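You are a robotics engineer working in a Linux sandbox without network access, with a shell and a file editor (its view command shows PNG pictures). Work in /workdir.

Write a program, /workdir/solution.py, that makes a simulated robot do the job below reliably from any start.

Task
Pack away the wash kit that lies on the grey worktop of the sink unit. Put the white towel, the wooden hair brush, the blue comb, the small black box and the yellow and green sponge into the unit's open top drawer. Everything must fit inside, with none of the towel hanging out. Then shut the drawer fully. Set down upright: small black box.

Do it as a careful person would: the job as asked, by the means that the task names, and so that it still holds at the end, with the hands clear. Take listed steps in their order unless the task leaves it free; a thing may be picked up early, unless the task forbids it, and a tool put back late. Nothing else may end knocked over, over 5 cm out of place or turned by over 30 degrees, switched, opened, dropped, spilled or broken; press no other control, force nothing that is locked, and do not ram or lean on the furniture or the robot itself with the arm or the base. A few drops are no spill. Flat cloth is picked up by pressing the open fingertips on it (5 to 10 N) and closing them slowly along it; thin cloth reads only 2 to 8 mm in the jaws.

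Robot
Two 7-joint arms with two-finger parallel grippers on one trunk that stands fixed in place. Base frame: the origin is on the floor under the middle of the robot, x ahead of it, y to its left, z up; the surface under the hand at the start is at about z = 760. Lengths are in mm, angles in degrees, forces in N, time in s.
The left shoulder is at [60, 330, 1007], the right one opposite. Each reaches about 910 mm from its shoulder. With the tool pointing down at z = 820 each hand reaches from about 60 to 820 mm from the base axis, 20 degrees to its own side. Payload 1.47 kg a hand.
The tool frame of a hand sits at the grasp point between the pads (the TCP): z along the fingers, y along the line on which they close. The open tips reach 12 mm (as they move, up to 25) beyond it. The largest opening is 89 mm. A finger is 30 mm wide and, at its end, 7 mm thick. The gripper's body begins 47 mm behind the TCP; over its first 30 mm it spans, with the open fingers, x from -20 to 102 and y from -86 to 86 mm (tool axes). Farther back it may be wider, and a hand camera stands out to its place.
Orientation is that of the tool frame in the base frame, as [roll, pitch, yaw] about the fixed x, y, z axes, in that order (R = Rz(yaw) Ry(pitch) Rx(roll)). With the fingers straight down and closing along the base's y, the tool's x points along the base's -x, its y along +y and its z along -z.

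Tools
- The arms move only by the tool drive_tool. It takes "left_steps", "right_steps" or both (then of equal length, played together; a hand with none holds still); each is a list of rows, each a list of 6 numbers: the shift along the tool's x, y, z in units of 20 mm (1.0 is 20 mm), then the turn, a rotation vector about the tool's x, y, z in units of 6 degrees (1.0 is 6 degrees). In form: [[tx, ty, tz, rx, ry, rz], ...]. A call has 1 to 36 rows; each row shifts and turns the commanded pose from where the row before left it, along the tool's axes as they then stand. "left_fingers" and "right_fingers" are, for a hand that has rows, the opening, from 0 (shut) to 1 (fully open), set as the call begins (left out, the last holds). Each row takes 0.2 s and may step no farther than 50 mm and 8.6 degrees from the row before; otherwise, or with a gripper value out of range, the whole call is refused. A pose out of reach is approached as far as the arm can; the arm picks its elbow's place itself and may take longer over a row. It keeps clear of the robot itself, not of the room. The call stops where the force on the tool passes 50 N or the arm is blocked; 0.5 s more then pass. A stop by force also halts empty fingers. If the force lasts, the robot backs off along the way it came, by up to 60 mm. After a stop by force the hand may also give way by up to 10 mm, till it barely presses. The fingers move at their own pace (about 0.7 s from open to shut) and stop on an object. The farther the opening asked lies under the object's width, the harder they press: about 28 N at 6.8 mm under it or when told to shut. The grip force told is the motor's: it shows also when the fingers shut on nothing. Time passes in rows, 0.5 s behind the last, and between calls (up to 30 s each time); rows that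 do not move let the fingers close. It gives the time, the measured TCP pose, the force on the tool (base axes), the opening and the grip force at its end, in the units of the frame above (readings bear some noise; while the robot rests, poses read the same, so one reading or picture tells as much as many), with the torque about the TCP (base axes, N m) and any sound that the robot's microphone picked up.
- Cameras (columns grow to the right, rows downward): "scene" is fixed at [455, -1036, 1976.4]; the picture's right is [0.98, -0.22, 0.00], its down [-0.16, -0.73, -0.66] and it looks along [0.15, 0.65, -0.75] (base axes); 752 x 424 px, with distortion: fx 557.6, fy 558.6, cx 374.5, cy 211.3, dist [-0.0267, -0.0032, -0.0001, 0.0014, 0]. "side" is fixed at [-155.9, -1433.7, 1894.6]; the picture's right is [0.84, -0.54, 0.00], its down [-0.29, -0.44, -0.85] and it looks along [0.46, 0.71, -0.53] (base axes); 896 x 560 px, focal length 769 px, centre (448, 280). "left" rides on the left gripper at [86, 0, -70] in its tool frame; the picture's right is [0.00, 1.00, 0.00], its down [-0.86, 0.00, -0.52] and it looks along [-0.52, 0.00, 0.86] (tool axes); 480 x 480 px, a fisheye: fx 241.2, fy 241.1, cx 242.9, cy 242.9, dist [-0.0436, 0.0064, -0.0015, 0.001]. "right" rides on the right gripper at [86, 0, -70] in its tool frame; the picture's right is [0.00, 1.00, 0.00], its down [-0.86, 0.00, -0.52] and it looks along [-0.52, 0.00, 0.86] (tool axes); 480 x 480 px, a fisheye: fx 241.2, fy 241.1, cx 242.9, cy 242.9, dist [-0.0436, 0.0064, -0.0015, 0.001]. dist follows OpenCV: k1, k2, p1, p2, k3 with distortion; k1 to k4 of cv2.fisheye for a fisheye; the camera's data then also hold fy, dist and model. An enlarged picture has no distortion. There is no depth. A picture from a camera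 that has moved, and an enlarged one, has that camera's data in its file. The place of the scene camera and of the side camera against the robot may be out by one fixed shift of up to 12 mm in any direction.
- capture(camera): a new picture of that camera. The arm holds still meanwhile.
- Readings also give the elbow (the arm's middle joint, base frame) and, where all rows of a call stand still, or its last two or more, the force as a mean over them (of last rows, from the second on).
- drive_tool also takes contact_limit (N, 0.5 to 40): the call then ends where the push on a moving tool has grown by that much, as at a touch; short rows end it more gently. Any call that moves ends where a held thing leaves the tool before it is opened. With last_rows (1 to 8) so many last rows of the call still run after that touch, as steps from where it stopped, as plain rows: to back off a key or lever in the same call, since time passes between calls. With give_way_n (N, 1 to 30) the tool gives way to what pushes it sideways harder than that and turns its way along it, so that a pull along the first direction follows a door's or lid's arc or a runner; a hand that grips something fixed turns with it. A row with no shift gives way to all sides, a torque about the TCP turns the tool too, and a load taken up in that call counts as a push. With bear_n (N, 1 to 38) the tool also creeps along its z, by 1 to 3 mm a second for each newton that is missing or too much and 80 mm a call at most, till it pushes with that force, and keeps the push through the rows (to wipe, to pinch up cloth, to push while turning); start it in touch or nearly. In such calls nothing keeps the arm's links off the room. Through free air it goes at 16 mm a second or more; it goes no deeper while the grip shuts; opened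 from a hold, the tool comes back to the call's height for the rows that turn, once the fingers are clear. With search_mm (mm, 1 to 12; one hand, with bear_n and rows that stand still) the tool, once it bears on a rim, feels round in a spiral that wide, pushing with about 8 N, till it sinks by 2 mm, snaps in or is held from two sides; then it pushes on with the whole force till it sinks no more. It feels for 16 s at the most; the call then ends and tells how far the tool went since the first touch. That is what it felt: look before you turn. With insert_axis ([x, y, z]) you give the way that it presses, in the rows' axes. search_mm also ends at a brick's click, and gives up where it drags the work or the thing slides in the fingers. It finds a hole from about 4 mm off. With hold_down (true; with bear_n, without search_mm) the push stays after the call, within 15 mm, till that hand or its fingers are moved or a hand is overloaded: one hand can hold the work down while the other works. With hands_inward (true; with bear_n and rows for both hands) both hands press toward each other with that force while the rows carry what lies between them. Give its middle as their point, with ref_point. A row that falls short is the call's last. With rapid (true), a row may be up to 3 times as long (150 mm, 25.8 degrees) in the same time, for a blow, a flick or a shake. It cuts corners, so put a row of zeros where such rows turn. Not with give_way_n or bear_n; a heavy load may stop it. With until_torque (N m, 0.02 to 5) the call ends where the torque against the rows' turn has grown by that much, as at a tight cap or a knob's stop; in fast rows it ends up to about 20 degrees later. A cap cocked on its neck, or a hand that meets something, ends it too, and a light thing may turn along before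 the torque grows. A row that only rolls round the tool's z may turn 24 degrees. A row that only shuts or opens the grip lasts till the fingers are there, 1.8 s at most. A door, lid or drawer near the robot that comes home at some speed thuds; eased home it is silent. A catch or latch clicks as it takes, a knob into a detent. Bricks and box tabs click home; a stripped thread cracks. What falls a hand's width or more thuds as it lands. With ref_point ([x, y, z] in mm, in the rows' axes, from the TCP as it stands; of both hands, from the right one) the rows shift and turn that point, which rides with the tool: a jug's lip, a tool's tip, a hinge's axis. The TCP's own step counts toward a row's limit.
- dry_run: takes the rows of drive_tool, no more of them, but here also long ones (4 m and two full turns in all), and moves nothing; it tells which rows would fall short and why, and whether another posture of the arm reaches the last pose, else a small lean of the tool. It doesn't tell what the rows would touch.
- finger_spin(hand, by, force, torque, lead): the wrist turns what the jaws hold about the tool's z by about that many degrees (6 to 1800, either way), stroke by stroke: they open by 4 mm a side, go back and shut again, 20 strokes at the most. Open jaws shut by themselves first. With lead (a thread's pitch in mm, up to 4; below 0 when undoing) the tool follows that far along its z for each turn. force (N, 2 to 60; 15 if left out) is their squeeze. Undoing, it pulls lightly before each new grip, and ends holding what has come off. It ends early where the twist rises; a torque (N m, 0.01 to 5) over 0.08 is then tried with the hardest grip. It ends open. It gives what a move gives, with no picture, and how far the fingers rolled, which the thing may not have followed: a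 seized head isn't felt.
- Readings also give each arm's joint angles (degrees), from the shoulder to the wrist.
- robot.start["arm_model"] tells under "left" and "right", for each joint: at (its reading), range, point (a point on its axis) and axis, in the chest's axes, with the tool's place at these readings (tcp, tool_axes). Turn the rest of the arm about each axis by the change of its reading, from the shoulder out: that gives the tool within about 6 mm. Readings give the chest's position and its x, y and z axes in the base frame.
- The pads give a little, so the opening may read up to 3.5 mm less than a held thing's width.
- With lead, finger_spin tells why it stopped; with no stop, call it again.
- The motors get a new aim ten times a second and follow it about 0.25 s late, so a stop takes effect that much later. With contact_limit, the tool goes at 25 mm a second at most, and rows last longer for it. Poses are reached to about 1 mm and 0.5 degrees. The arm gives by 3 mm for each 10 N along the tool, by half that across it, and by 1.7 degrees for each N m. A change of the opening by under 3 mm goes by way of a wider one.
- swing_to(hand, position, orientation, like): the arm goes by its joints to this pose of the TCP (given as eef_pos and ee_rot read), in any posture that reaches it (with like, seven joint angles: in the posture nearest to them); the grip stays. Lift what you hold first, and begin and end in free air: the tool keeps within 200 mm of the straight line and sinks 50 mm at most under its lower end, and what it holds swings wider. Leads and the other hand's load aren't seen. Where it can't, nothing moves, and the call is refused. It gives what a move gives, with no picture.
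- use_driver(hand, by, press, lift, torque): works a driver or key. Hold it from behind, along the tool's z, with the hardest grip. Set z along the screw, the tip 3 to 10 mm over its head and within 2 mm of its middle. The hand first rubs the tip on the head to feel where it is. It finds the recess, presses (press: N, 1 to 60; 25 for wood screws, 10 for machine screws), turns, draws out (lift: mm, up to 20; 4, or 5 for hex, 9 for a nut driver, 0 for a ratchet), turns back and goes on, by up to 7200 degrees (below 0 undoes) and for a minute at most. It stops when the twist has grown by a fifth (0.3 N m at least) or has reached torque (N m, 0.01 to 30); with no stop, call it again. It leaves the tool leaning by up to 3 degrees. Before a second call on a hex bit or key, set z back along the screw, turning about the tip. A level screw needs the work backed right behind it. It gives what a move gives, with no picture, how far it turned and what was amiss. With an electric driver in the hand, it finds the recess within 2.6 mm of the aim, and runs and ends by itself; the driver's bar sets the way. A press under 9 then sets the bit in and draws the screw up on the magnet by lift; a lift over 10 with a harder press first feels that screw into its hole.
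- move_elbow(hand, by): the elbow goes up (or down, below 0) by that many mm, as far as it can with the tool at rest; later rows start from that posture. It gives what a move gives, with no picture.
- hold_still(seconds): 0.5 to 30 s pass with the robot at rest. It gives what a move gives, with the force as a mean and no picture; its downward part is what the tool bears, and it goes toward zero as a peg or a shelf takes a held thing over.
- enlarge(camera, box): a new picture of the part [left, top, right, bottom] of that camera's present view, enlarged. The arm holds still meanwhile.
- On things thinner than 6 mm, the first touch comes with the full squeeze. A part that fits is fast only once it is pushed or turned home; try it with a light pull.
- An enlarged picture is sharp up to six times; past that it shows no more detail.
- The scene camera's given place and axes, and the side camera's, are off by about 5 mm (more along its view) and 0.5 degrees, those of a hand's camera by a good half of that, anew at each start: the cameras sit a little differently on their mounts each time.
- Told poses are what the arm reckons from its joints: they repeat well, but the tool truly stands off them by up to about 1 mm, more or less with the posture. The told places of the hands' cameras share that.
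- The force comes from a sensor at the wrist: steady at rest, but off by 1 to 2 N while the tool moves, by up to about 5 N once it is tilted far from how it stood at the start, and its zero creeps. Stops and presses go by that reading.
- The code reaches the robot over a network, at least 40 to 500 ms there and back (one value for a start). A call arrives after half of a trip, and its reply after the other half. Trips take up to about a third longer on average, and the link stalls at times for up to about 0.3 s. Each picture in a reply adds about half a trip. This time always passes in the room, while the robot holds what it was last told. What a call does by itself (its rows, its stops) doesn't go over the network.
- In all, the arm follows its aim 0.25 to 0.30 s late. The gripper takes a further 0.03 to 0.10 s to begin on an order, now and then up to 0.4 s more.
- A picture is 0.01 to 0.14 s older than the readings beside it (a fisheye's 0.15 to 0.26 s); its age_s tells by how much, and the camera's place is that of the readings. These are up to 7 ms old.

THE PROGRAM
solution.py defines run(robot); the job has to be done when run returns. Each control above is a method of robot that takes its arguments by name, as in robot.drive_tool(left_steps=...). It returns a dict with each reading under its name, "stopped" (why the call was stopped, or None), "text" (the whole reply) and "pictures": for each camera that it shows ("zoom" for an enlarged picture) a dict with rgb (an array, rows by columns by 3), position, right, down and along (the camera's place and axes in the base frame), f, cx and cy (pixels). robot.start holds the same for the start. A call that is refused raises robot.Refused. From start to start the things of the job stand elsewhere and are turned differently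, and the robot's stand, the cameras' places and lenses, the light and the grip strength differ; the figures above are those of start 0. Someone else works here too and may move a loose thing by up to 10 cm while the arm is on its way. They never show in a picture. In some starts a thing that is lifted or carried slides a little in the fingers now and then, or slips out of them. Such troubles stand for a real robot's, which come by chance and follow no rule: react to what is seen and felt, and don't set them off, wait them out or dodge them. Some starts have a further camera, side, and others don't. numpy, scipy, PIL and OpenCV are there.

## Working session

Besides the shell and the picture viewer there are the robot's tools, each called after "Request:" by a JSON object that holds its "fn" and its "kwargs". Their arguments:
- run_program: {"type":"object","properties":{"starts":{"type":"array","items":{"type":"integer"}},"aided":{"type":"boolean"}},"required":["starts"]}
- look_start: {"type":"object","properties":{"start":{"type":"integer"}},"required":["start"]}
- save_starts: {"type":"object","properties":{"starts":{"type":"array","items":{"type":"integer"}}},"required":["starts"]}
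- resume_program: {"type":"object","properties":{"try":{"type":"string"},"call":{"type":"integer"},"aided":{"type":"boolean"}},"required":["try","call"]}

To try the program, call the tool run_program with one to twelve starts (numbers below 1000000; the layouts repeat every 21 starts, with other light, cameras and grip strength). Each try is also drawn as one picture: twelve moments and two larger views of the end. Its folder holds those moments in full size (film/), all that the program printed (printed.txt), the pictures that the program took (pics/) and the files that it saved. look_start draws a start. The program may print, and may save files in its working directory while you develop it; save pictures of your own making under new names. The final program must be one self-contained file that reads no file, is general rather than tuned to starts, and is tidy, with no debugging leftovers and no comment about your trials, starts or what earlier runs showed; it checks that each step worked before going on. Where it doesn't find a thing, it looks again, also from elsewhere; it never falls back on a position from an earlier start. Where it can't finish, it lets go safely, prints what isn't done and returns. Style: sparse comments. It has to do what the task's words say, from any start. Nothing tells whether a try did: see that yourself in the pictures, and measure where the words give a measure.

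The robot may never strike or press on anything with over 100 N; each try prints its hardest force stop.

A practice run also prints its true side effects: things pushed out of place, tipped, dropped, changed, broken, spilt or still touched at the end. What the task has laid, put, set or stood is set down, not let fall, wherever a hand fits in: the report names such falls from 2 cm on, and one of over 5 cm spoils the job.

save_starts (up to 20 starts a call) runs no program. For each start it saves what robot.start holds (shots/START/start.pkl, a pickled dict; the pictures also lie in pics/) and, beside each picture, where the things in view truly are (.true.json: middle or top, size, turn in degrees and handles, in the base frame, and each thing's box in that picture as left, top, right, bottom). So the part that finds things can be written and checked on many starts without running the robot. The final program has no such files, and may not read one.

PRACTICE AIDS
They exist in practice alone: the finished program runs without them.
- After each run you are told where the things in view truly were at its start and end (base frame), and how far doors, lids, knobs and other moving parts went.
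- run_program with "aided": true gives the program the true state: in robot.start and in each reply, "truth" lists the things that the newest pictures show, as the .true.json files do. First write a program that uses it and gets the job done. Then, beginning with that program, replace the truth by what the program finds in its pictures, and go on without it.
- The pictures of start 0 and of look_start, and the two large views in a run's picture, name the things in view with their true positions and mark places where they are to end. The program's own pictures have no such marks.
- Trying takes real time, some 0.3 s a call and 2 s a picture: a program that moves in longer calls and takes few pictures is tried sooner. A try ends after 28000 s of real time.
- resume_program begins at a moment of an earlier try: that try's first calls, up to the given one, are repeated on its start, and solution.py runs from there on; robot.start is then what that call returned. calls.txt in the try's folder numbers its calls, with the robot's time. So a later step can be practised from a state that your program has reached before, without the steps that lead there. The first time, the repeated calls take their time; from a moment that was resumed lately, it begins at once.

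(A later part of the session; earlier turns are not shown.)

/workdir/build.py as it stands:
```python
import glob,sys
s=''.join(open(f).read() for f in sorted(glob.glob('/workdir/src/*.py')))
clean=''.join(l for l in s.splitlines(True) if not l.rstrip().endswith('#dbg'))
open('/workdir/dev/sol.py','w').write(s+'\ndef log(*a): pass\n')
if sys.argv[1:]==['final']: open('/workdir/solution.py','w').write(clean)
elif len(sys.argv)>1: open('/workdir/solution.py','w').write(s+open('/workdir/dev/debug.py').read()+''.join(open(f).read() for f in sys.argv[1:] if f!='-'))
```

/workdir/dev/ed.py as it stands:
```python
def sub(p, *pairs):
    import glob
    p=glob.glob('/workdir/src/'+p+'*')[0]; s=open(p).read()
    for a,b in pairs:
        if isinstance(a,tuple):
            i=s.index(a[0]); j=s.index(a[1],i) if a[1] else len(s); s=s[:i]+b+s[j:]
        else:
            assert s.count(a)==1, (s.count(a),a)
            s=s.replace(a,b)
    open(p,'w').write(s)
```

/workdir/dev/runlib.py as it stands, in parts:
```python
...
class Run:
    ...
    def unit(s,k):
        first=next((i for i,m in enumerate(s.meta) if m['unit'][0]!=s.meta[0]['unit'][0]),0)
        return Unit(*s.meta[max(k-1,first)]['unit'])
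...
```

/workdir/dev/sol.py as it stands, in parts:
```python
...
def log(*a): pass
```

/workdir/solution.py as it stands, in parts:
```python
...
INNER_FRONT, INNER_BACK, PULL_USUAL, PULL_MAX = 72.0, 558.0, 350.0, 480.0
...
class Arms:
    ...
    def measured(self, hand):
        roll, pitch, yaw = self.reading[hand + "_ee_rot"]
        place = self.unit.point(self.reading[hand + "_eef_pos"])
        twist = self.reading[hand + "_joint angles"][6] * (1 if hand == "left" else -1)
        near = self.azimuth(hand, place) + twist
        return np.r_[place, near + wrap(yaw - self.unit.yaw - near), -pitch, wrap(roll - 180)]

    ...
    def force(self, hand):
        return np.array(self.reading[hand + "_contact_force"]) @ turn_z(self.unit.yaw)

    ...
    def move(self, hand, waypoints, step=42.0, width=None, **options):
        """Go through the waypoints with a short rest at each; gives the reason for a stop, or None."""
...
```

```bash
cd /workdir; sed -n 1481,1865p solution.py
```

```text
            self.set_pull(drawer_pull(view, self.arms.unit, drawer_play))
        return Colours(view, self.arms.unit)

    def set_pull(self, pull):
        shift = np.array([self.arms.unit.pull - pull, 0])
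        self.arms.unit = replace(self.arms.unit, pull=pull)
        self.plan.heap = self.plan.heap + shift
        for name, thing in self.plan.things.items():
            self.plan.things[name] = replace(thing, place=thing.place + shift * thing.in_drawer)

    def note(self, scene):
        """Update what is known of the things from this picture; gives those that it shows."""
        things, seen = self.plan.things, {}
        for name in SIZES:
            thing, old = scene.find(name, things), things.get(name)
            shift = np.linalg.norm(thing.place - old.place) if thing and old else 0
            if thing and thing.error < (4.8 if shift < 160 else 3):
                seen[name] = thing
                if not old or thing.error < old.error + 0.5 or shift > 6 * thing.error:
                    things[name] = thing
        return seen

    def find_unit(self):
        robot = self.arms.robot
        views = [View(picture, name if name in SHOULDER else None) for name, picture in robot.start["pictures"].items()]
        for _ in range(3):
            fits = [fit_unit([view for view in views if view.hand], guess) for guess in unit_guesses(views)]
            unit, agree, share = max(fits, key=lambda fit: fit[1])
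            if share > 0.55 and agree > 80:
                self.arms.set_unit(unit)
                return views
            for hand, way in (("left", -1), ("right", 1)):
                self.arms.drive(hand, [[0, 0, 0, 0, 0, way]] * 8 + [[0] * 6] * 2)
                views.append(self.arms.picture(hand))
        raise Trouble("the sink unit was not found")

    def survey(self):
        views = self.find_unit()
        self.park(self.plan.hands[1])
        views.append(self.look_from(self.drawer_middle(), 390))
        empty_drawer = self.arms.picture(self.hand, DRAWER_ZOOM)
        views += [self.look_from((220, 200, TOP), 380, 25), self.look_from((280, -60, TOP), 380, -25)]
        near = [view for view in views if view.hand]
        fits = [fit_unit(near, self.arms.unit.shifted(by), (8, 5, 4)) for by in range(-24, 25, 8)]
        unit, agree, share = max(fits, key=lambda fit: fit[1] * (1.2 if abs(fit[0].pull - PULL_USUAL) < 5 else 1))
        self.arms.set_unit(unit)
        self.empty_drawer, *scenes = [self.scene(view, drawer_play=0) for view in [empty_drawer, *views]]
        self.plan.jug = find_jug(scenes)
        for scene in scenes[-3:]:
            self.note(scene)
        self.towel = towel_on_worktop(scenes[-1])
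        for name in SIZES:
            if name not in self.plan.things:
                self.search(name)

    def drawer_middle(self):
        return (INNER_FRONT - self.arms.unit.pull) / 2, 0, FLOOR + 20

    def search(self, name):
        """Look for a thing from one place after another."""
        u, _, z = self.drawer_middle()
        spots = [((180, 120, TOP), 360, 0), ((u, 0, z), 330, 0), ((300, 220, TOP), 280, -25), ((280, -60, TOP), 300, 25),
                 ((90, 250, TOP), 260, 25), ((90, -60, TOP), 260, -25), ((u, -130, z), 280, 0), ((u - 60, 130, z), 280, 0)]
        for spot in spots:
            if name in self.note(self.scene(self.look_from(*spot))):
                return self.plan.things[name]
        return None

    def zoom_on(self, hand, view, thing, half):
        middle = thing.world(np.array([0, 0, thing.size[2] / 2]))
        col, row = view.placed(self.arms.unit).project(middle).clip(half, np.array(view.size) - half - 1).astype(int).tolist()
        return self.arms.picture(hand, [col - half, row - half, col + half, row + half])

    def close_look(self, hand, thing):
        """The thing as the hand's camera sees it from where it is, or None."""
        self.plan.things[thing.name] = thing
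        view = self.arms.picture(hand)
        seen = self.note(self.scene(view)).get(thing.name)
        if thing.name == "box":
            zoom = self.note(self.scene(self.zoom_on(hand, view, seen or thing, 80))).get("box")
            seen = next((fit for fit in (zoom, seen) if fit and fit.error < 3.5), None)
        self.plan.things[thing.name] = seen
        if not seen:
            del self.plan.things[thing.name]
        return seen

    def check_box(self, box):
        """After a fall, find out from the words on its side where the box's top points."""
        plan, hand = self.plan, self.hand
        if plan.box_up is not None and (abs(plan.box_up[2]) > 0.5) != box.stands:
            plan.box_up = None
        if plan.box_up is not None or self.label_sought is not None and np.linalg.norm(self.label_sought - box.place) < 6:
            return
        self.label_sought, normal = box.place, box_axis(box, 0)
        for side in (1, -1) if abs(normal[2]) < 0.5 else ():
            poses = itertools.islice(plan.label_views(hand, box, side * normal), 4)
            if plan.box_up is None and any(self.reach(hand, pose) for pose in poses):
                view = self.zoom_on(hand, self.arms.picture(hand), box, 48)
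                plan.box_up = read_label(view.placed(self.arms.unit), box, side)
        self.label_misses += plan.box_up is None and box.stands
        if plan.box_up is None and self.label_misses < 3:
            self.fallen.add("box")

    def settled(self, thing):
        if thing and thing.name == "box":
            self.check_box(thing)
        return bool(thing) and self.plan.stowed(thing)

    def lower(self, hand, pose, beyond, limit):
        """Go straight down to the pose and a little beyond, until something is touched; gives the height over the pose."""
        stopped = None
        if self.arms.aim[hand][2] > pose[2] + 14:
            stopped = self.arms.move(hand, [raised(pose, 12)], step=5, contact_limit=limit)
        if not stopped:
            stopped = self.arms.move(hand, [raised(pose, -beyond)], step=2.5, contact_limit=limit)
        return self.arms.aim[hand][2] - pose[2], bool(stopped)

    def back_off(self, hand, move):
        self.arms.fingers(hand, move.opening)
        self.arms.go(hand, [move.hover])

    def approach(self, move):
        """Bring the open fingers down round the thing; false if they meet something on the way."""
        hand, near = move.hand, move.grasp + (move.hover - move.grasp) * 0.14
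        self.touched = True
        self.arms.go(hand, [move.hover], width=move.opening)
        if self.arms.move(hand, [near], step=5, contact_limit=4):
            return False
        return True

    def pinch(self, move):
        hand = move.hand
        if not self.approach(move) and self.arms.aim[hand][2] > move.grasp[2] + 70:
            return False
        self.lower(hand, np.r_[self.arms.aim[hand][:2], move.grasp[2:]], 10, 3)
        self.arms.fingers(hand, move.opening, 3, bear_n=7)
        for width in (49, 36, 22, 9, 0):
            self.arms.fingers(hand, width, 2, bear_n=7)
        self.arms.fingers(hand, 0, 2)
        return 1.2 < self.arms.width(hand) < 24

    def carry_towel(self, move):
        hand = move.hand
        self.arms.aim[hand] = self.arms.measured(hand)
        stopped = self.arms.move(hand, move.path[:3], step=22)
        if not stopped and self.arms.width(hand) > 1.2:
            self.arms.fingers(hand, None, 4)
            stopped = self.arms.move(hand, move.path[3:], step=18)
        self.arms.fingers(hand, 44)
        if self.arms.aim[hand][2] < TOP:
            self.arms.go(hand, [move.path[3], raised(move.path[3], 70)], step=25)

    def move_towel(self, points, base):
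        hand = self.plan.hands[0]
        for move in itertools.islice(self.plan.pinches(hand, points, base), 8):
            if self.reach(hand, move.hover, move.opening, [move.grasp, *move.path]):
                break
        else:
            raise Trouble("the towel is out of reach")
        if base == TOP:
            seen = towel_on_worktop(self.scene(self.arms.picture(hand)), strict=0)
            pads = in_space(move.grasp, np.array([[-8, y * move.opening / 2, 20] for y in (-1, 1)]))[0, :, :2]
            if not len(seen) or min(cv2.pointPolygonTest(cv2.convexHull(np.float32(seen)), tuple(pad), True) for pad in pads) < -6:
                return
        if self.pinch(move):
            self.carry_towel(move)
        else:
            self.back_off(hand, move)

    def look_into_drawer(self):
        """The drawer from above, and whether anything lies over its rim."""
        scene = self.scene(self.look_from(self.drawer_middle(), 390, zoom=DRAWER_ZOOM))
        self.plan.heap, over = towel_in_drawer(scene, self.empty_drawer, self.plan.things.values())
        return scene, over

    def tuck_towel(self):
        """Push the towel to the drawer's rear, stroke by stroke, to leave bare floor for the rest."""
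        hand, count = self.hand, np.inf
        for _ in range(3):
            ahead = self.plan.heap[self.plan.heap[:, 0] < -90]
            if not 30 < len(ahead) < 0.7 * count:
                return
            count = len(ahead)
            way = self.plan.tuck(hand, (ahead[:, 0].min() - 15, np.average(ahead[:, 1], weights=-80 - ahead[:, 0])), 56)
            if not way or not self.reach(hand, way[0], 56, [*way[1][::2], way[2]]):
                return
            _, steps, back = way
            self.arms.go(hand, [raised(steps[0], 70)])
            if self.lower(hand, steps[0], 0, 4)[0] < 10:
                stopped = self.arms.move(hand, steps[[2, 4, 6]], step=10)
                self.arms.go(hand, [back])
            self.arms.go(hand, [raised(self.arms.aim[hand], 120)])
            self.look_into_drawer()

    def pack_towel(self):
        for attempt in range(7):
            if len(self.towel):
                self.move_towel(self.towel, TOP)
            middle = self.towel.mean(0) if len(self.towel) else (200, 100 * (-1) ** attempt)
            self.towel = towel_on_worktop(self.scene(self.look_from((*np.multiply(middle, 0.8), TOP), 400)))
            if len(self.towel):
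                continue
            over_rim = self.look_into_drawer()[1]
            if len(self.plan.heap) and over_rim:
                self.move_towel(self.plan.heap, FLOOR)
            elif len(self.plan.heap):
                self.tuck_towel()
                return True
        return False

    def grip(self, move, thing, check):
        """Close on the thing; false if it isn't there or isn't held as planned."""
        hand, arms, leeway = move.hand, self.arms, 20 if thing.in_drawer else 4
        if not self.approach(move) and arms.aim[hand][2] > move.grasp[2] + leeway:
            return False
        if thing.name == "comb" and not move.depth:
            height, touched = self.lower(hand, raised(move.grasp, -3), 6, 3)
            if not touched or height > leeway:
                return False
            arms.go(hand, [raised(arms.aim[hand], tip_drop(move.width, move.grasp[4]) - tip_drop(move.opening, move.grasp[4]))])
        elif arms.move(hand, [move.grasp], step=4, contact_limit=4) and arms.aim[hand][2] > move.grasp[2] + leeway - 4:
            return False
        if check and not self.scene(arms.picture(hand)).confirms(thing):
            return False
        arms.fingers(hand, move.width - 22 if thing.name == "sponge" else 0)
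        return self.holds(move, thing)

    def holds(self, move, thing):
        width, force = self.arms.width(move.hand), self.arms.reading[move.hand + "_gripper_force"]
        least = 10 if thing.name == "brush" else move.width - 7
        return force > 2 and (thing.name == "sponge" or least < width < move.width + 14)

    def set_down(self, move, thing):
        """Carry the thing to its goal and let go once it rests there; false if it was lost or found no rest."""
        hand, arms, goal = move.hand, self.arms, move.path[-1]
        self.load, box_up = move, self.plan.box_up
        if thing.name == "box":
            self.plan.box_up = self.label_sought = None
        stopped = arms.move(hand, move.path[:1], step=12) or arms.move(hand, move.path[1:-1], step=25)
        height = np.inf
        for limit in (5, 12):
            if self.holds(move, thing) and height > 12:
                if np.abs(arms.aim[hand] - goal)[:2].max() > 15:
                    raise Trouble(f"{NAMES[thing.name]} did not get to its place")
                height = self.lower(hand, goal, 8, limit)[0]
        rested = self.holds(move, thing) and height < 20
        if rested and thing.name == "box" and box_up is not None:
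            self.plan.box_up = tool_axes(goal) @ (box_up @ tool_axes(move.grasp))
        self.release()
        return rested

    def release(self):
        hand, arms, width = self.load.hand, self.arms, min(self.load.width + RELEASE, OPEN)
        self.load = None
        arms.fingers(hand, width)
        arms.go(hand, [self.plan.withdrawn(hand, arms.aim[hand], width)], step=20)

    def let_go(self):
        """After trouble: put down whatever is held, back where it was taken, and lift the hand."""
        arms, move = self.arms, self.load
        try:
            if move:
                way = [move.grasp, *move.path]
                passed = np.argmin([np.linalg.norm(pose[:3] - arms.aim[move.hand][:3]) for pose in way])
                arms.move(move.hand, way[max(passed, 1):0:-1], step=20)
                self.lower(move.hand, move.grasp, 8, 5)
                self.release()
            elif self.hand and arms.aim[self.hand][2] < TOP + 60:
                arms.go(self.hand, [self.plan.withdrawn(self.hand, arms.aim[self.hand], arms.width(self.hand))], step=20)
        except (Trouble, arms.robot.Refused) as trouble:
            print("Could not draw back:", trouble)

    def get_ready(self, thing, may_shift, skip=0):
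        """Hover over the thing for the best move that the arm can carry through."""
        moves = self.plan.moves(thing, may_shift)
        passed = list(itertools.islice(moves, skip))
        for move in itertools.chain(itertools.islice(moves, 8), passed):
            if self.reach(move.hand, move.hover, move.opening, [move.grasp, *move.path]):
                return move
        return None

    def pack(self, name):
        """Bring the thing into the drawer; one that has slipped is picked up again and set down, where the hand fits in."""
        plan, shifts, doubted, failed, unseen = self.plan, 0, False, [], []
        for _ in range(14):
            thing = plan.things.get(name) or self.search(name)
            move = thing and self.get_ready(thing, shifts < 3)
            if not move:
                if not thing or doubted:
                    break
                doubted = True
                del plan.things[name]
                continue
            seen = self.close_look(move.hand, thing)
            if not seen and repeats(unseen, thing):
                seen = plan.things[name] = thing  # glare can hide it from straight above
            elif not seen:
                unseen.append(thing.place)
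            if self.settled(seen) and name not in self.fallen:
                return True
            if not seen or np.linalg.norm(seen.place - thing.place) > 30:
                continue
            move = self.get_ready(seen, shifts < 3, 2 * max(repeats(failed, seen) - 1, 0))
            if not move:
                break
            if not self.grip(move, seen, check=not repeats(failed, seen)):
                failed.append(seen.place)
                self.back_off(move.hand, move)
                continue
            self.fallen.add(name)
            if self.set_down(move, seen):
                self.fallen.discard(name)
                shifts += not move.goal.in_drawer and move.goal.size == seen.size
            if self.settled(self.close_look(move.hand, move.goal)) and name not in self.fallen:
                return True
        return self.settled(plan.things.get(name))

    def push_drawer(self):
        """One stroke on the drawer's front; true once it has met its stop."""
        arms, pull = self.arms, self.arms.unit.pull
        arms.fingers(self.hand, 0)
        options = ((hand, pose, stroke) for hand in self.plan.hands for pose, stroke in self.plan.pushes(hand)[:12])
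        for hand, pose, stroke in options:
            before, end = pose - [30, 0, 0, 0, 0, 0], pose + [stroke, 0, 0, 0, 0, 0]
            if self.reach(hand, before, 0, [end]):
                break
        else:
            raise Trouble("no way to push the drawer")
        home = pose[0] + pull
        stopped = arms.move(hand, [np.r_[min(end[0], home - 15), end[1:]]], step=5, contact_limit=28)
        if not stopped and end[0] > home:
            stopped = arms.move(hand, [end + [16, 0, 0, 0, 0, 0]], step=2, contact_limit=14)
        clicked = "click" in arms.reading["text"]
        self.set_pull(float(np.clip(home - arms.measured(hand)[0], 0, pull)))
        arms.go(hand, [np.r_[max(before[0], arms.aim[hand][0] - 110), before[1:]]], step=20)
        return bool(stopped or clicked) and arms.unit.pull < (12 if clicked else 5)

    def shut_drawer(self):
        self.plan.things.clear()
        for _ in range(5):
            shut = self.attempt(self.push_drawer)
            if shut:
                return True
            if shut is None and self.arms.unit.pull > 100:
                self.scene(self.look_from(self.drawer_middle(), 390), drawer_play=300)
        return False

    def inspect(self):
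        """Take off the list whatever no longer lies in the drawer as it should."""
        scene, over_rim = self.look_into_drawer()
        seen, self.touched = self.note(scene), False
        if over_rim:
            self.packed.discard("towel")
        for name in [name for name in SIZES if name in self.packed]:
            thing = seen.get(name) or self.search(name)
            if thing and not self.plan.stowed(thing):
                self.packed.discard(name)

    def attempt(self, step, *arguments):
        try:
            return step(*arguments)
        except (Trouble, self.arms.robot.Refused) as trouble:
            print("Trouble:", trouble)
            self.let_go()
            return None

    def work(self):
        self.survey()
        for _ in range(3):
            for name in NAMES:
                if name not in self.packed and (self.attempt(self.pack_towel) if name == "towel" else self.attempt(self.pack, name)):
                    self.packed.add(name)
            if self.touched:
                self.inspect()
            if len(self.packed) == len(NAMES):
                self.shut = self.shut_drawer()
                return


def run(robot):
    job = Job(robot)
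    job.attempt(job.work)
    missing = [f"{words} is not packed" for name, words in NAMES.items() if name not in job.packed]
    missing += [] if job.shut else ["the drawer is not shut"]
    print("Not done: " + "; ".join(missing) if missing else "The wash kit is packed and the drawer is shut.")
```

```bash
cd /workdir; grep -n "dbg" src/70_job.py | head -60; grep -n -A8 "def approach" src/70_job.py; grep -n -B2 -A4 "steps\[\[2, 4, 6\]\]" src/70_job.py; python3 -c "import pyflakes" 
```

```text
31:        log("reach", hand, pose, route and len(route), self.arms.reading[hand + "_joint angles"])  #dbg
33:            log("not feasible", hand, pose, bool(route))  #dbg
41:        log("park", hand, route and len(route))  #dbg
76:        log_seen(self, seen)  #dbg
85:            log("unit", [unit.x, unit.y, unit.yaw, unit.pull], agree, share * 100)  #dbg
103:        log("unit", [unit.x, unit.y, unit.yaw, unit.pull], agree, share * 100, unit.mounts[self.hand] * 10)  #dbg
107:        log("jug", self.plan.jug)  #dbg
159:        log("box up", plan.box_up)  #dbg
176:        log("lower", self.arms.aim[hand][2] - pose[2], self.arms.force(hand), self.arms.width(hand), (stopped or "")[:70])  #dbg
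189:            log("approach stopped", self.arms.aim[hand] - move.grasp, self.arms.force(hand))  #dbg
197:        self.arms.picture(hand)  #dbg
203:        log("pinched", self.arms.measured(hand), self.arms.width(hand) * 10, self.arms.force(hand))  #dbg
213:        log("towel carried", self.arms.measured(hand), self.arms.width(hand) * 10, self.arms.force(hand), stopped)  #dbg
225:        log("pinch", move.grasp, move.path[1])  #dbg
230:                log("towel not under the hand", len(seen) * 9 / 1000)  #dbg
241:        log("heap", len(self.plan.heap) * 9 / 1000, len(self.plan.heap) and [self.plan.heap.min(0), self.plan.heap.max(0)], over)  #dbg
259:                log("tucked", self.arms.measured(hand), self.arms.force(hand), stopped)  #dbg
270:            log("towel left", len(self.towel) * 9 / 1000)  #dbg
294:            log("not confirmed")  #dbg
297:        log("grip", thing.name, arms.measured(hand) - move.grasp, arms.width(hand), arms.reading[hand + "_gripper_force"], arms.force(hand))  #dbg
312:        log("carried", arms.measured(hand), arms.width(hand), arms.reading[hand + "_gripper_force"], arms.force(hand), stopped)  #dbg
313:        log_held(self, move, thing)  #dbg
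354:        log("no move", thing.name)  #dbg
381:            log("move", name, move.grasp, move.opening, move.path[0][2] - move.grasp[2], move.path[-1], len(move.path))  #dbg
405:        log("push", hand, pose, stroke, arms.reading[hand + "_joint angles"])  #dbg
408:        log("pushed", arms.measured(hand), arms.force(hand), stopped, "click" in arms.reading["text"])  #dbg
413:        log("pushed", arms.unit.pull * 10, arms.force(hand), stopped and stopped[:40], clicked)  #dbg
461:    log_start(job)  #dbg
183:    def approach(self, move):
184-        """Bring the open fingers down round the thing; false if they meet something on the way."""
185-        hand, near = move.hand, move.grasp + (move.hover - move.grasp) * 0.14
186-        self.touched = True
187-        self.arms.go(hand, [move.hover], width=move.opening)
188-        if self.arms.move(hand, [near], step=5, contact_limit=4):
189-            log("approach stopped", self.arms.aim[hand] - move.grasp, self.arms.force(hand))  #dbg
190-            return False
191-        return True
256-            self.arms.go(hand, [raised(steps[0], 70)])
257-            if self.lower(hand, steps[0], 0, 4)[0] < 10:
258:                stopped = self.arms.move(hand, steps[[2, 4, 6]], step=10)
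259-                log("tucked", self.arms.measured(hand), self.arms.force(hand), stopped)  #dbg
260-                self.arms.go(hand, [back])
261-            self.arms.go(hand, [raised(self.arms.aim[hand], 120)])
262-            self.look_into_drawer()Traceback (most recent call last):
  File "<string>", line 1, in <module>
    import pyflakes
ModuleNotFoundError: No module named 'pyflakes'
```

```bash
cd /workdir/dev; cat > /tmp/e1.py <<'E'
from ed import sub
sub('70',
('''        if self.arms.move(hand, [near], step=5, contact_limit=4):
            log("approach stopped", self.arms.aim[hand] - move.grasp, self.arms.force(hand))  #dbg
            return False
        return True
''','''        stopped = self.arms.move(hand, [near], step=5, contact_limit=4)
        stopped and log("approach stopped", self.arms.aim[hand] - move.grasp, self.arms.force(hand))  #dbg
        return not stopped
'''),
('''                stopped = self.arms.move(hand, steps[[2, 4, 6]], step=10)
                log("tucked", self.arms.measured(hand), self.arms.force(hand), stopped)  #dbg
''','''                self.arms.move(hand, steps[[2, 4, 6]], step=10)
                log("tucked", self.arms.measured(hand), self.arms.force(hand), self.arms.reading["stopped"])  #dbg
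'''),
('''        unit, agree, share = max(fits, key=lambda fit: fit[1] * (1.2 if abs(fit[0].pull - PULL_USUAL) < 5 else 1))
''','''        unit = max(fits, key=lambda fit: fit[1] * (1.2 if abs(fit[0].pull - PULL_USUAL) < 5 else 1))[0]
'''),
('''unit.pull], agree, share * 100, unit.mounts''','''unit.pull], unit.mounts'''),
)
E
PYTHONPATH=.:/tmp:$PYTHONPATH python3 /tmp/e1.py; cd ..; python3 build.py final
cat > /tmp/unused.py <<'E'
import ast,re,collections
s=open('/workdir/solution.py').read(); t=ast.parse(s)
words=collections.Counter(re.findall(r'[A-Za-z_]\w*',s))
for n in ast.walk(t):
    if isinstance(n,(ast.FunctionDef,ast.ClassDef)) and words[n.name]<2: print('unused def',n.name)
for n in t.body:
    if isinstance(n,ast.Assign):
        for x in ast.walk(n.targets[0]):
            if isinstance(x,ast.Name) and words[x.id]<2: print('unused const',x.id)
    if isinstance(n,(ast.Import,ast.ImportFrom)):
        for a in n.names:
            if words[a.asname or a.name]<2: print('unused import',a.name)
for f in ast.walk(t):
    if isinstance(f,ast.FunctionDef):
        st={x.id for x in ast.walk(f) if isinstance(x,ast.Name) and isinstance(x.ctx,ast.Store)}|{a.arg for a in f.args.args}
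        ld={x.id for x in ast.walk(f) if isinstance(x,ast.Name) and isinstance(x.ctx,ast.Load)}
        u=st-ld-{'_','self'}
        if u: print(f.name,u)
attrs=collections.Counter((x.attr,type(x.ctx).__name__) for x in ast.walk(t) if isinstance(x,ast.Attribute))
print([a for (a,c) in attrs if c=='Store' and (a,'Load') not in attrs])
print('maxlen',max(map(len,s.splitlines())), 'dbg' in s, 'log(' in s.replace('np.log(',''))
E
python3 /tmp/unused.py; python3 build.py -
```

```text
unused def run
set_down {'stopped'}
[]
maxlen 152 False False
```

```bash
cd /workdir/dev; cat > /tmp/e2.py <<'E'
from ed import sub
sub('70',
('''        stopped = arms.move(hand, move.path[:1], step=12) or arms.move(hand, move.path[1:-1], step=25)
''','''        if not arms.move(hand, move.path[:1], step=12):
            arms.move(hand, move.path[1:-1], step=25)
'''),
('''arms.reading[hand + "_gripper_force"], arms.force(hand), stopped)  #dbg''','''arms.reading[hand + "_gripper_force"], arms.force(hand), arms.reading["stopped"])  #dbg'''),
)
E
PYTHONPATH=.:/tmp:$PYTHONPATH python3 /tmp/e2.py; cd ..; python3 build.py final; python3 /tmp/unused.py; python3 build.py -
```

```text
unused def run
[]
maxlen 152 False False
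```

Request:
{"fn": "run_program", "kwargs": {"starts": [168,169,170,171,172,173,174,175,176,177,178,179]}}

```text
start 168: the program ran to its end; ended at 331 s after 207 calls; force stops 0; side effects: none; picture: runs/034_start168/film.png
truly, at the start (base frame, mm): white neck towel middle [874.0, -496.0, 913.0], its own corners [[707.0, -394.0, 920.0], [699.0, -569.0, 913.0], [1032.0, -584.0, 920.0], [1039.0, -410.0, 913.0]], 100% lying open; top wash unit drawer inside top [541.0, -380.0, 760.0], turned -90.0 degrees; wooden hair brush middle [802.0, -318.0, 928.0], turned -159.0 degrees; comb middle [786.0, -240.0, 912.0], turned -180.0 degrees; sponge middle [892.0, -163.0, 926.0]; small black box middle [871.0, -57.0, 930.0], turned -128.0 degrees; top wash unit drawer middle [477.0, -380.0, 780.0], slid to 350.0 (shut 0.0, open 475.0)
truly, at the end (base frame, mm): white neck towel middle [563.0, -381.0, 782.0], its own corners [[479.0, -360.0, 762.0], [492.0, -466.0, 765.0], [588.0, -441.0, 762.0], [534.0, -303.0, 762.0]], 31% lying open; top wash unit drawer inside top [541.0, -380.0, 760.0], turned -90.0 degrees; wooden hair brush middle [384.0, -431.0, 778.0], turned -88.0 degrees; comb middle [466.0, -433.0, 764.0], turned 90.0 degrees; sponge middle [463.0, -288.0, 776.0]; small black box middle [961.0, -76.0, 930.0], turned -135.0 degrees; top wash unit drawer middle [477.0, -380.0, 780.0], slid to 350.0 (shut 0.0, open 475.0)
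truly, parts that move: top wash unit drawer slides from 0 (shut) to 475 (open) mm: 350 at the start, 350 to 350 on the way, 350 at the end; second wash unit drawer slides from 0 (shut) to 475 (open) mm: 0 at the start, 0 to 0 on the way, 0 at the end; third wash unit drawer slides from 0 (shut) to 475 (open) mm: 0 at the start, 0 to 0 on the way, 0 at the end; tap lever turns from 0 (shut) to 40 (open) degrees: -0 at the start, -0 to -0 on the way, -0 at the end; tap spout turns from 0 (shut) to 60 (open) degrees: 0 at the start, 0 to 0 on the way, 0 at the end
Not done: the black box is not packed; the drawer is not shut

start 169: the program ran to its end; ended at 419 s after 215 calls; force stops 0; side effects: none; picture: runs/034_start169/film.png
truly, at the start (base frame, mm): white neck towel middle [898.0, 196.0, 913.0], its own corners [[708.0, 151.0, 920.0], [826.0, 22.0, 913.0], [1072.0, 246.0, 920.0], [954.0, 374.0, 913.0]], 100% lying open; top wash unit drawer inside top [581.0, 43.0, 760.0], turned -45.0 degrees; wooden hair brush middle [808.0, 407.0, 928.0], turned 64.0 degrees; comb middle [555.0, 353.0, 912.0], turned -111.0 degrees; sponge middle [601.0, 177.0, 926.0]; small black box middle [715.0, 483.0, 930.0], turned 0.0 degrees; top wash unit drawer middle [535.0, -2.0, 780.0], slid to 350.0 (shut 0.0, open 475.0)
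truly, at the end (base frame, mm): white neck towel middle [873.0, 343.0, 780.0], its own corners [[758.0, 312.0, 762.0], [865.0, 268.0, 762.0], [919.0, 382.0, 763.0], [854.0, 295.0, 762.0]], 29% lying open; wooden hair brush middle [756.0, 142.0, 778.0], turned -43.0 degrees; comb middle [812.0, 200.0, 761.0], turned 135.0 degrees; sponge middle [707.0, 305.0, 776.0]; small black box middle [670.0, 233.0, 779.0], turned -45.0 degrees; top wash unit drawer middle [783.0, 245.0, 780.0], slid to 0.0 (shut 0.0, open 475.0); second wash unit drawer middle [783.0, 245.0, 636.0], slid to 0.0 (shut 0.0, open 475.0)
truly, parts that move: top wash unit drawer slides from 0 (shut) to 475 (open) mm: 350 at the start, -0 to 350 on the way, 0 at the end; tap lever turns from 0 (shut) to 40 (open) degrees: -0 at the start, -0 to -0 on the way, -0 at the end; tap spout turns from 0 (shut) to 60 (open) degrees: 0 at the start, 0 to 0 on the way, 0 at the end; second wash unit drawer slides from 0 (shut) to 475 (open) mm: 0 at the start, 0 to 0 on the way, 0 at the end; third wash unit drawer slides from 0 (shut) to 475 (open) mm: 0 at the start, 0 to 0 on the way, 0 at the end; right wash unit sink cupboard door turns from 0 (shut) to 94 (open) degrees: 0 at the start, 0 to 0 on the way, 0 at the end
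The wash kit is packed and the drawer is shut.

start 170: the program ran to its end; ended at 324 s after 181 calls; force stops 0; side effects: none; picture: runs/034_start170/film.png
truly, at the start (base frame, mm): white neck towel middle [898.0, 196.0, 913.0], its own corners [[708.0, 151.0, 920.0], [826.0, 22.0, 913.0], [1072.0, 246.0, 920.0], [954.0, 374.0, 913.0]], 100% lying open; top wash unit drawer inside top [581.0, 43.0, 760.0], turned -45.0 degrees; wooden hair brush middle [784.0, 312.0, 928.0], turned -126.0 degrees; comb middle [588.0, 200.0, 912.0], turned 97.0 degrees; sponge middle [703.0, 416.0, 926.0]; small black box middle [539.0, 441.0, 930.0], turned 162.0 degrees; top wash unit drawer middle [535.0, -2.0, 780.0], slid to 350.0 (shut 0.0, open 475.0)
truly, at the end (base frame, mm): white neck towel middle [896.0, 324.0, 778.0], its own corners [[785.0, 360.0, 783.0], [892.0, 275.0, 764.0], [947.0, 330.0, 762.0], [841.0, 326.0, 762.0]], 29% lying open; wooden hair brush middle [752.0, 147.0, 778.0], turned 132.0 degrees; comb middle [812.0, 199.0, 761.0], turned 135.0 degrees; sponge middle [708.0, 303.0, 776.0]; small black box middle [648.0, 252.0, 779.0], turned 135.0 degrees; top wash unit drawer middle [782.0, 245.0, 780.0], slid to -0.0 (shut 0.0, open 475.0); second wash unit drawer middle [782.0, 245.0, 636.0], slid to 0.0 (shut 0.0, open 475.0)
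truly, parts that move: top wash unit drawer slides from 0 (shut) to 475 (open) mm: 350 at the start, -0 to 350 on the way, -0 at the end; second wash unit drawer slides from 0 (shut) to 475 (open) mm: 0 at the start, 0 to 0 on the way, 0 at the end; third wash unit drawer slides from 0 (shut) to 475 (open) mm: 0 at the start, 0 to 0 on the way, 0 at the end; tap lever turns from 0 (shut) to 40 (open) degrees: -0 at the start, -0 to -0 on the way, -0 at the end; tap spout turns from 0 (shut) to 60 (open) degrees: 0 at the start, 0 to 0 on the way, 0 at the end; right wash unit sink cupboard door turns from 0 (shut) to 94 (open) degrees: 0 at the start, 0 to 0 on the way, 0 at the end
The wash kit is packed and the drawer is shut.

start 171: the program ran to its end; ended at 355 s after 202 calls; force stops 0; side effects: none; picture: runs/034_start171/film.png
truly, at the start (base frame, mm): white neck towel middle [597.0, 924.0, 913.0], its own corners [[494.0, 757.0, 920.0], [669.0, 749.0, 913.0], [684.0, 1081.0, 920.0], [511.0, 1089.0, 913.0]], 100% lying open; top wash unit drawer inside top [480.0, 591.0, 760.0], turned 0.0 degrees; wooden hair brush middle [421.0, 841.0, 928.0], turned 77.0 degrees; comb middle [295.0, 888.0, 912.0], turned 93.0 degrees; sponge middle [189.0, 807.0, 926.0]; small black box middle [209.0, 682.0, 930.0], turned 58.0 degrees; top wash unit drawer middle [480.0, 527.0, 780.0], slid to 350.0 (shut 0.0, open 475.0)
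truly, at the end (base frame, mm): white neck towel middle [483.0, 1012.0, 777.0], its own corners [[549.0, 896.0, 772.0], [501.0, 976.0, 764.0], [479.0, 1069.0, 762.0], [443.0, 945.0, 762.0]], 36% lying open; wooden hair brush middle [533.0, 784.0, 778.0], turned 0.0 degrees; comb middle [533.0, 863.0, 761.0], turned 0.0 degrees; sponge middle [385.0, 865.0, 776.0]; small black box middle [382.0, 775.0, 779.0], turned 0.0 degrees; top wash unit drawer middle [480.0, 877.0, 780.0], slid to 0.0 (shut 0.0, open 475.0); second wash unit drawer middle [480.0, 877.0, 636.0], slid to 0.0 (shut 0.0, open 475.0)
truly, parts that move: top wash unit drawer slides from 0 (shut) to 475 (open) mm: 350 at the start, -0 to 350 on the way, 0 at the end; second wash unit drawer slides from 0 (shut) to 475 (open) mm: 0 at the start, 0 to 0 on the way, 0 at the end; third wash unit drawer slides from 0 (shut) to 475 (open) mm: 0 at the start, 0 to 0 on the way, 0 at the end
The wash kit is packed and the drawer is shut.

start 172: the program ran to its end; ended at 343 s after 183 calls; force stops 0; side effects: none; picture: runs/034_start172/film.png
truly, at the start (base frame, mm): white neck towel middle [898.0, 196.0, 913.0], its own corners [[708.0, 151.0, 920.0], [826.0, 22.0, 913.0], [1072.0, 246.0, 920.0], [954.0, 374.0, 913.0]], 100% lying open; top wash unit drawer inside top [581.0, 43.0, 760.0], turned -45.0 degrees; wooden hair brush middle [807.0, 402.0, 928.0], turned -72.0 degrees; comb middle [615.0, 144.0, 912.0], turned -35.0 degrees; sponge middle [569.0, 366.0, 926.0]; small black box middle [644.0, 496.0, 930.0], turned -162.0 degrees; top wash unit drawer middle [535.0, -2.0, 780.0], slid to 350.0 (shut 0.0, open 475.0); measuring jug middle [771.0,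 601.0, 982.0], turned -135.0 degrees; tap spout middle [495.0, 849.0, 1182.0], turned to 0.0 degrees (shut 0.0, open 60.0)
truly, at the end (base frame, mm): white neck towel middle [880.0, 341.0, 779.0], its own corners [[767.0, 311.0, 762.0], [868.0, 254.0, 762.0], [919.0, 367.0, 762.0], [831.0, 309.0, 762.0]], 30% lying open; wooden hair brush middle [755.0, 143.0, 778.0], turned -43.0 degrees; comb middle [812.0, 201.0, 761.0], turned -44.0 degrees; sponge middle [708.0, 305.0, 776.0]; small black box middle [646.0, 254.0, 779.0], turned -135.0 degrees; top wash unit drawer middle [783.0, 245.0, 780.0], slid to 0.0 (shut 0.0, open 475.0); second wash unit drawer middle [783.0, 245.0, 636.0], slid to 0.0 (shut 0.0, open 475.0)
truly, parts that move: top wash unit drawer slides from 0 (shut) to 475 (open) mm: 350 at the start, -0 to 350 on the way, 0 at the end; tap spout turns from 0 (shut) to 60 (open) degrees: 0 at the start, 0 to 0 on the way, 0 at the end; second wash unit drawer slides from 0 (shut) to 475 (open) mm: 0 at the start, 0 to 0 on the way, 0 at the end; third wash unit drawer slides from 0 (shut) to 475 (open) mm: 0 at the start, 0 to 0 on the way, 0 at the end; tap lever turns from 0 (shut) to 40 (open) degrees: -0 at the start, -0 to -0 on the way, -0 at the end; right wash unit sink cupboard door turns from 0 (shut) to 94 (open) degrees: 0 at the start, 0 to 0 on the way, 0 at the end
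The wash kit is packed and the drawer is shut.

start 173: the program ran to its end; ended at 357 s after 182 calls; force stops 0; side effects: none; picture: runs/034_start173/film.png
truly, at the start (base frame, mm): white neck towel middle [898.0, 196.0, 913.0], its own corners [[708.0, 151.0, 920.0], [826.0, 22.0, 913.0], [1072.0, 246.0, 920.0], [954.0, 374.0, 913.0]], 100% lying open; top wash unit drawer inside top [581.0, 43.0, 760.0], turned -45.0 degrees; wooden hair brush middle [727.0, 25.0, 928.0], turned 139.0 degrees; comb middle [732.0, 324.0, 912.0], turned 173.0 degrees; sponge middle [475.0, 380.0, 927.0]; small black box middle [638.0, 219.0, 930.0], turned -112.0 degrees; top wash unit drawer middle [535.0, -2.0, 780.0], slid to 350.0 (shut 0.0, open 475.0)
truly, at the end (base frame, mm): white neck towel middle [879.0, 339.0, 779.0], its own corners [[767.0, 292.0, 762.0], [878.0, 259.0, 762.0], [915.0, 379.0, 762.0], [858.0, 300.0, 762.0]], 31% lying open; wooden hair brush middle [743.0, 142.0, 778.0], turned 103.0 degrees; comb middle [825.0, 216.0, 764.0], turned 135.0 degrees; sponge middle [706.0, 306.0, 776.0]; small black box middle [648.0, 252.0, 779.0], turned -135.0 degrees; top wash unit drawer middle [782.0, 245.0, 780.0], slid to 0.0 (shut 0.0, open 475.0); second wash unit drawer middle [782.0, 245.0, 636.0], slid to 0.0 (shut 0.0, open 475.0)
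truly, parts that move: top wash unit drawer slides from 0 (shut) to 475 (open) mm: 350 at the start, -0 to 350 on the way, 0 at the end; second wash unit drawer slides from 0 (shut) to 475 (open) mm: 0 at the start, 0 to 0 on the way, 0 at the end; third wash unit drawer slides from 0 (shut) to 475 (open) mm: 0 at the start, 0 to 0 on the way, 0 at the end; right wash unit sink cupboard door turns from 0 (shut) to 94 (open) degrees: 0 at the start, 0 to 0 on the way, 0 at the end
The wash kit is packed and the drawer is shut.

start 174: the program ran to its end; ended at 407 s after 203 calls; force stops 0; side effects: none; picture: runs/034_start174/film.png
truly, at the start (base frame, mm): white neck towel middle [898.0, 196.0, 913.0], its own corners [[708.0, 151.0, 920.0], [826.0, 22.0, 913.0], [1072.0, 246.0, 920.0], [954.0, 374.0, 913.0]], 100% lying open; top wash unit drawer inside top [581.0, 43.0, 760.0], turned -45.0 degrees; wooden hair brush middle [708.0, 77.0, 928.0], turned -34.0 degrees; comb middle [594.0, 314.0, 912.0], turned -179.0 degrees; sponge middle [498.0, 406.0, 926.0]; small black box middle [807.0, 446.0, 930.0], turned 67.0 degrees; top wash unit drawer middle [535.0, -2.0, 780.0], slid to 350.0 (shut 0.0, open 475.0)
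truly, at the end (base frame, mm): white neck towel middle [896.0, 313.0, 778.0], its own corners [[784.0, 358.0, 782.0], [863.0, 242.0, 765.0], [945.0, 312.0, 762.0], [842.0, 320.0, 762.0]], 32% lying open; wooden hair brush middle [748.0, 136.0, 778.0], turned -13.0 degrees; comb middle [819.0, 207.0, 761.0], turned 135.0 degrees; sponge middle [708.0, 303.0, 776.0]; small black box middle [650.0, 250.0, 779.0], turned -44.0 degrees; top wash unit drawer middle [782.0, 245.0, 780.0], slid to 0.0 (shut 0.0, open 475.0); second wash unit drawer middle [782.0, 245.0, 636.0], slid to 0.0 (shut 0.0, open 475.0)
truly, parts that move: top wash unit drawer slides from 0 (shut) to 475 (open) mm: 350 at the start, -0 to 350 on the way, 0 at the end; second wash unit drawer slides from 0 (shut) to 475 (open) mm: 0 at the start, 0 to 0 on the way, 0 at the end; third wash unit drawer slides from 0 (shut) to 475 (open) mm: 0 at the start, 0 to 0 on the way, 0 at the end; tap lever turns from 0 (shut) to 40 (open) degrees: -0 at the start, -0 to -0 on the way, -0 at the end; right wash unit sink cupboard door turns from 0 (shut) to 94 (open) degrees: 0 at the start, 0 to 0 on the way, 0 at the end
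The wash kit is packed and the drawer is shut.

start 175: the program ran to its end; ended at 321 s after 165 calls; force stops 0; side effects: none; picture: runs/034_start175/film.png
truly, at the start (base frame, mm): white neck towel middle [898.0, 196.0, 913.0], its own corners [[708.0, 151.0, 920.0], [826.0, 22.0, 913.0], [1072.0, 246.0, 920.0], [954.0, 374.0, 913.0]], 100% lying open; top wash unit drawer inside top [581.0, 43.0, 760.0], turned -45.0 degrees; wooden hair brush middle [743.0, 312.0, 928.0], turned 29.0 degrees; comb middle [543.0, 231.0, 912.0], turned 19.0 degrees; sponge middle [444.0, 307.0, 926.0]; small black box middle [622.0, 419.0, 930.0], turned 123.0 degrees; top wash unit drawer middle [535.0, -2.0, 780.0], slid to 350.0 (shut 0.0, open 475.0)
truly, at the end (base frame, mm): white neck towel middle [887.0, 320.0, 781.0], its own corners [[766.0, 314.0, 762.0], [861.0, 252.0, 762.0], [939.0, 337.0, 762.0], [864.0, 290.0, 762.0]], 27% lying open; wooden hair brush middle [750.0, 138.0, 778.0], turned -15.0 degrees; comb middle [817.0, 206.0, 761.0], turned -45.0 degrees; sponge middle [708.0, 304.0, 776.0]; small black box middle [649.0, 250.0, 779.0], turned 45.0 degrees; top wash unit drawer middle [783.0, 245.0, 780.0], slid to 0.0 (shut 0.0, open 475.0); second wash unit drawer middle [783.0, 245.0, 636.0], slid to 0.0 (shut 0.0, open 475.0)
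truly, parts that move: top wash unit drawer slides from 0 (shut) to 475 (open) mm: 350 at the start, -0 to 350 on the way, 0 at the end; second wash unit drawer slides from 0 (shut) to 475 (open) mm: 0 at the start, 0 to 0 on the way, 0 at the end; third wash unit drawer slides from 0 (shut) to 475 (open) mm: 0 at the start, 0 to 0 on the way, 0 at the end; tap lever turns from 0 (shut) to 40 (open) degrees: -0 at the start, -0 to -0 on the way, -0 at the end; right wash unit sink cupboard door turns from 0 (shut) to 94 (open) degrees: 0 at the start, 0 to 0 on the way, 0 at the end
The wash kit is packed and the drawer is shut.

start 176: the program ran to its end; ended at 411 s after 223 calls; force stops 0; side effects: none; picture: runs/034_start176/film.png
truly, at the start (base frame, mm): white neck towel middle [898.0, 196.0, 913.0], its own corners [[708.0, 151.0, 920.0], [826.0, 22.0, 913.0], [1072.0, 246.0, 920.0], [954.0, 374.0, 913.0]], 100% lying open; top wash unit drawer inside top [581.0, 43.0, 760.0], turned -45.0 degrees; wooden hair brush middle [711.0, 291.0, 928.0], turned -165.0 degrees; comb middle [581.0, 381.0, 912.0], turned 179.0 degrees; sponge middle [598.0, 175.0, 926.0]; small black box middle [791.0, 428.0, 930.0], turned 13.0 degrees; top wash unit drawer middle [535.0, -2.0, 780.0], slid to 350.0 (shut 0.0, open 475.0)
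truly, at the end (base frame, mm): white neck towel middle [882.0, 330.0, 781.0], its own corners [[763.0, 289.0, 762.0], [874.0, 252.0, 762.0], [926.0, 363.0, 762.0], [865.0, 286.0, 762.0]], 27% lying open; wooden hair brush middle [753.0, 144.0, 778.0], turned 134.0 degrees; comb middle [810.0, 199.0, 761.0], turned 135.0 degrees; sponge middle [706.0, 305.0, 776.0]; small black box middle [669.0, 230.0, 779.0], turned -45.0 degrees; top wash unit drawer middle [782.0, 245.0, 780.0], slid to 0.0 (shut 0.0, open 475.0); second wash unit drawer middle [782.0, 245.0, 636.0], slid to 0.0 (shut 0.0, open 475.0)
truly, parts that move: top wash unit drawer slides from 0 (shut) to 475 (open) mm: 350 at the start, -0 to 350 on the way, 0 at the end; second wash unit drawer slides from 0 (shut) to 475 (open) mm: 0 at the start, 0 to 0 on the way, 0 at the end; third wash unit drawer slides from 0 (shut) to 475 (open) mm: 0 at the start, 0 to 0 on the way, 0 at the end; tap lever turns from 0 (shut) to 40 (open) degrees: -0 at the start, -0 to -0 on the way, -0 at the end; tap spout turns from 0 (shut) to 60 (open) degrees: 0 at the start, 0 to 0 on the way, 0 at the end; right wash unit sink cupboard door turns from 0 (shut) to 94 (open) degrees: 0 at the start, 0 to 0 on the way, 0 at the end
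The wash kit is packed and the drawer is shut.

start 177: the program ran to its end; ended at 370 s after 208 calls; force stops 0; side effects: none; picture: runs/034_start177/film.png
truly, at the start (base frame, mm): white neck towel middle [898.0, 196.0, 913.0], its own corners [[708.0, 151.0, 920.0], [826.0, 22.0, 913.0], [1072.0, 246.0, 920.0], [954.0, 374.0, 913.0]], 100% lying open; top wash unit drawer inside top [581.0, 43.0, 760.0], turned -45.0 degrees; wooden hair brush middle [671.0, 204.0, 928.0], turned -135.0 degrees; comb middle [577.0, 247.0, 912.0], turned 72.0 degrees; sponge middle [424.0, 318.0, 926.0]; small black box middle [499.0, 409.0, 930.0], turned 83.0 degrees; top wash unit drawer middle [535.0, -2.0, 780.0], slid to 350.0 (shut 0.0, open 475.0)
truly, at the end (base frame, mm): white neck towel middle [892.0, 316.0, 778.0], its own corners [[764.0, 339.0, 768.0], [862.0, 261.0, 766.0], [945.0, 336.0, 762.0], [857.0, 291.0, 762.0]], 35% lying open; wooden hair brush middle [751.0, 151.0, 778.0], turned 135.0 degrees; comb middle [811.0, 200.0, 761.0], turned -45.0 degrees; sponge middle [709.0, 305.0, 776.0]; small black box middle [649.0, 253.0, 779.0], turned 45.0 degrees; top wash unit drawer middle [783.0, 245.0, 780.0], slid to 0.0 (shut 0.0, open 475.0); second wash unit drawer middle [783.0, 245.0, 636.0], slid to 0.0 (shut 0.0, open 475.0)
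truly, parts that move: top wash unit drawer slides from 0 (shut) to 475 (open) mm: 350 at the start, -0 to 350 on the way, 0 at the end; tap lever turns from 0 (shut) to 40 (open) degrees: -0 at the start, -0 to -0 on the way, -0 at the end; tap spout turns from 0 (shut) to 60 (open) degrees: 0 at the start, 0 to 0 on the way, 0 at the end; second wash unit drawer slides from 0 (shut) to 475 (open) mm: 0 at the start, 0 to 0 on the way, 0 at the end; third wash unit drawer slides from 0 (shut) to 475 (open) mm: 0 at the start, 0 to 0 on the way, 0 at the end; right wash unit sink cupboard door turns from 0 (shut) to 94 (open) degrees: 0 at the start, 0 to 0 on the way, 0 at the end
The wash kit is packed and the drawer is shut.

start 178: the program ran to its end; ended at 329 s after 185 calls; force stops 0; side effects: none; picture: runs/034_start178/film.png
truly, at the start (base frame, mm): white neck towel middle [898.0, 196.0, 913.0], its own corners [[708.0, 151.0, 920.0], [826.0, 22.0, 913.0], [1072.0, 246.0, 920.0], [954.0, 374.0, 913.0]], 100% lying open; top wash unit drawer inside top [581.0, 43.0, 760.0], turned -45.0 degrees; wooden hair brush middle [634.0, 192.0, 928.0], turned 71.0 degrees; comb middle [520.0, 307.0, 912.0], turned 134.0 degrees; sponge middle [691.0, 394.0, 926.0]; small black box middle [576.0, 514.0, 930.0], turned 34.0 degrees; top wash unit drawer middle [535.0, -2.0, 780.0], slid to 350.0 (shut 0.0, open 475.0)
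truly, at the end (base frame, mm): white neck towel middle [874.0, 352.0, 780.0], its own corners [[761.0, 306.0, 767.0], [878.0, 258.0, 762.0], [920.0, 383.0, 762.0], [845.0, 317.0, 762.0]], 30% lying open; wooden hair brush middle [756.0, 147.0, 778.0], turned -46.0 degrees; comb middle [808.0, 200.0, 761.0], turned 135.0 degrees; sponge middle [704.0, 306.0, 776.0]; small black box middle [648.0, 252.0, 779.0], turned -44.0 degrees; top wash unit drawer middle [782.0, 245.0, 780.0], slid to -0.0 (shut 0.0, open 475.0); second wash unit drawer middle [782.0, 245.0, 636.0], slid to 0.0 (shut 0.0, open 475.0)
truly, parts that move: top wash unit drawer slides from 0 (shut) to 475 (open) mm: 350 at the start, -0 to 350 on the way, -0 at the end; second wash unit drawer slides from 0 (shut) to 475 (open) mm: 0 at the start, 0 to 0 on the way, 0 at the end; third wash unit drawer slides from 0 (shut) to 475 (open) mm: 0 at the start, 0 to 0 on the way, 0 at the end; tap lever turns from 0 (shut) to 40 (open) degrees: -0 at the start, -0 to -0 on the way, -0 at the end; tap spout turns from 0 (shut) to 60 (open) degrees: 0 at the start, 0 to 0 on the way, 0 at the end; right wash unit sink cupboard door turns from 0 (shut) to 94 (open) degrees: 0 at the start, 0 to 0 on the way, 0 at the end
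The wash kit is packed and the drawer is shut.

start 179: the program ran to its end; ended at 364 s after 189 calls; force stops 0; side effects: none; picture: runs/034_start179/film.png
truly, at the start (base frame, mm): white neck towel middle [898.0, 196.0, 913.0], its own corners [[708.0, 151.0, 920.0], [826.0, 22.0, 913.0], [1072.0, 246.0, 920.0], [954.0, 374.0, 913.0]], 100% lying open; top wash unit drawer inside top [581.0, 43.0, 760.0], turned -45.0 degrees; wooden hair brush middle [670.0, 203.0, 928.0], turned -115.0 degrees; comb middle [592.0, 284.0, 912.0], turned -150.0 degrees; sponge middle [460.0, 310.0, 926.0]; small black box middle [633.0, 456.0, 930.0], turned 89.0 degrees; top wash unit drawer middle [535.0, -2.0, 780.0], slid to 350.0 (shut 0.0, open 475.0); measuring jug middle [725.0, 555.0, 982.0], turned -135.0 degrees
truly, at the end (base frame, mm): white neck towel middle [877.0, 315.0, 774.0], its own corners [[763.0, 284.0, 762.0], [890.0, 179.0, 765.0], [889.0, 373.0, 762.0], [836.0, 264.0, 762.0]], 39% lying open; wooden hair brush middle [759.0, 155.0, 778.0], turned 135.0 degrees; comb middle [816.0, 205.0, 761.0], turned 137.0 degrees; sponge middle [720.0, 304.0, 777.0]; small black box middle [649.0, 263.0, 779.0], turned 134.0 degrees; top wash unit drawer middle [783.0, 245.0, 780.0], slid to -0.0 (shut 0.0, open 475.0); second wash unit drawer middle [783.0, 245.0, 636.0], slid to 0.0 (shut 0.0, open 475.0)
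truly, parts that move: top wash unit drawer slides from 0 (shut) to 475 (open) mm: 350 at the start, -0 to 350 on the way, -0 at the end; second wash unit drawer slides from 0 (shut) to 475 (open) mm: 0 at the start, 0 to 0 on the way, 0 at the end; third wash unit drawer slides from 0 (shut) to 475 (open) mm: 0 at the start, 0 to 0 on the way, 0 at the end; tap lever turns from 0 (shut) to 40 (open) degrees: -0 at the start, -0 to -0 on the way, -0 at the end; tap spout turns from 0 (shut) to 60 (open) degrees: 0 at the start, 0 to 0 on the way, 0 at the end; right wash unit sink cupboard door turns from 0 (shut) to 94 (open) degrees: 0 at the start, 0 to 0 on the way, 0 at the end
The wash kit is packed and the drawer is shut.
```

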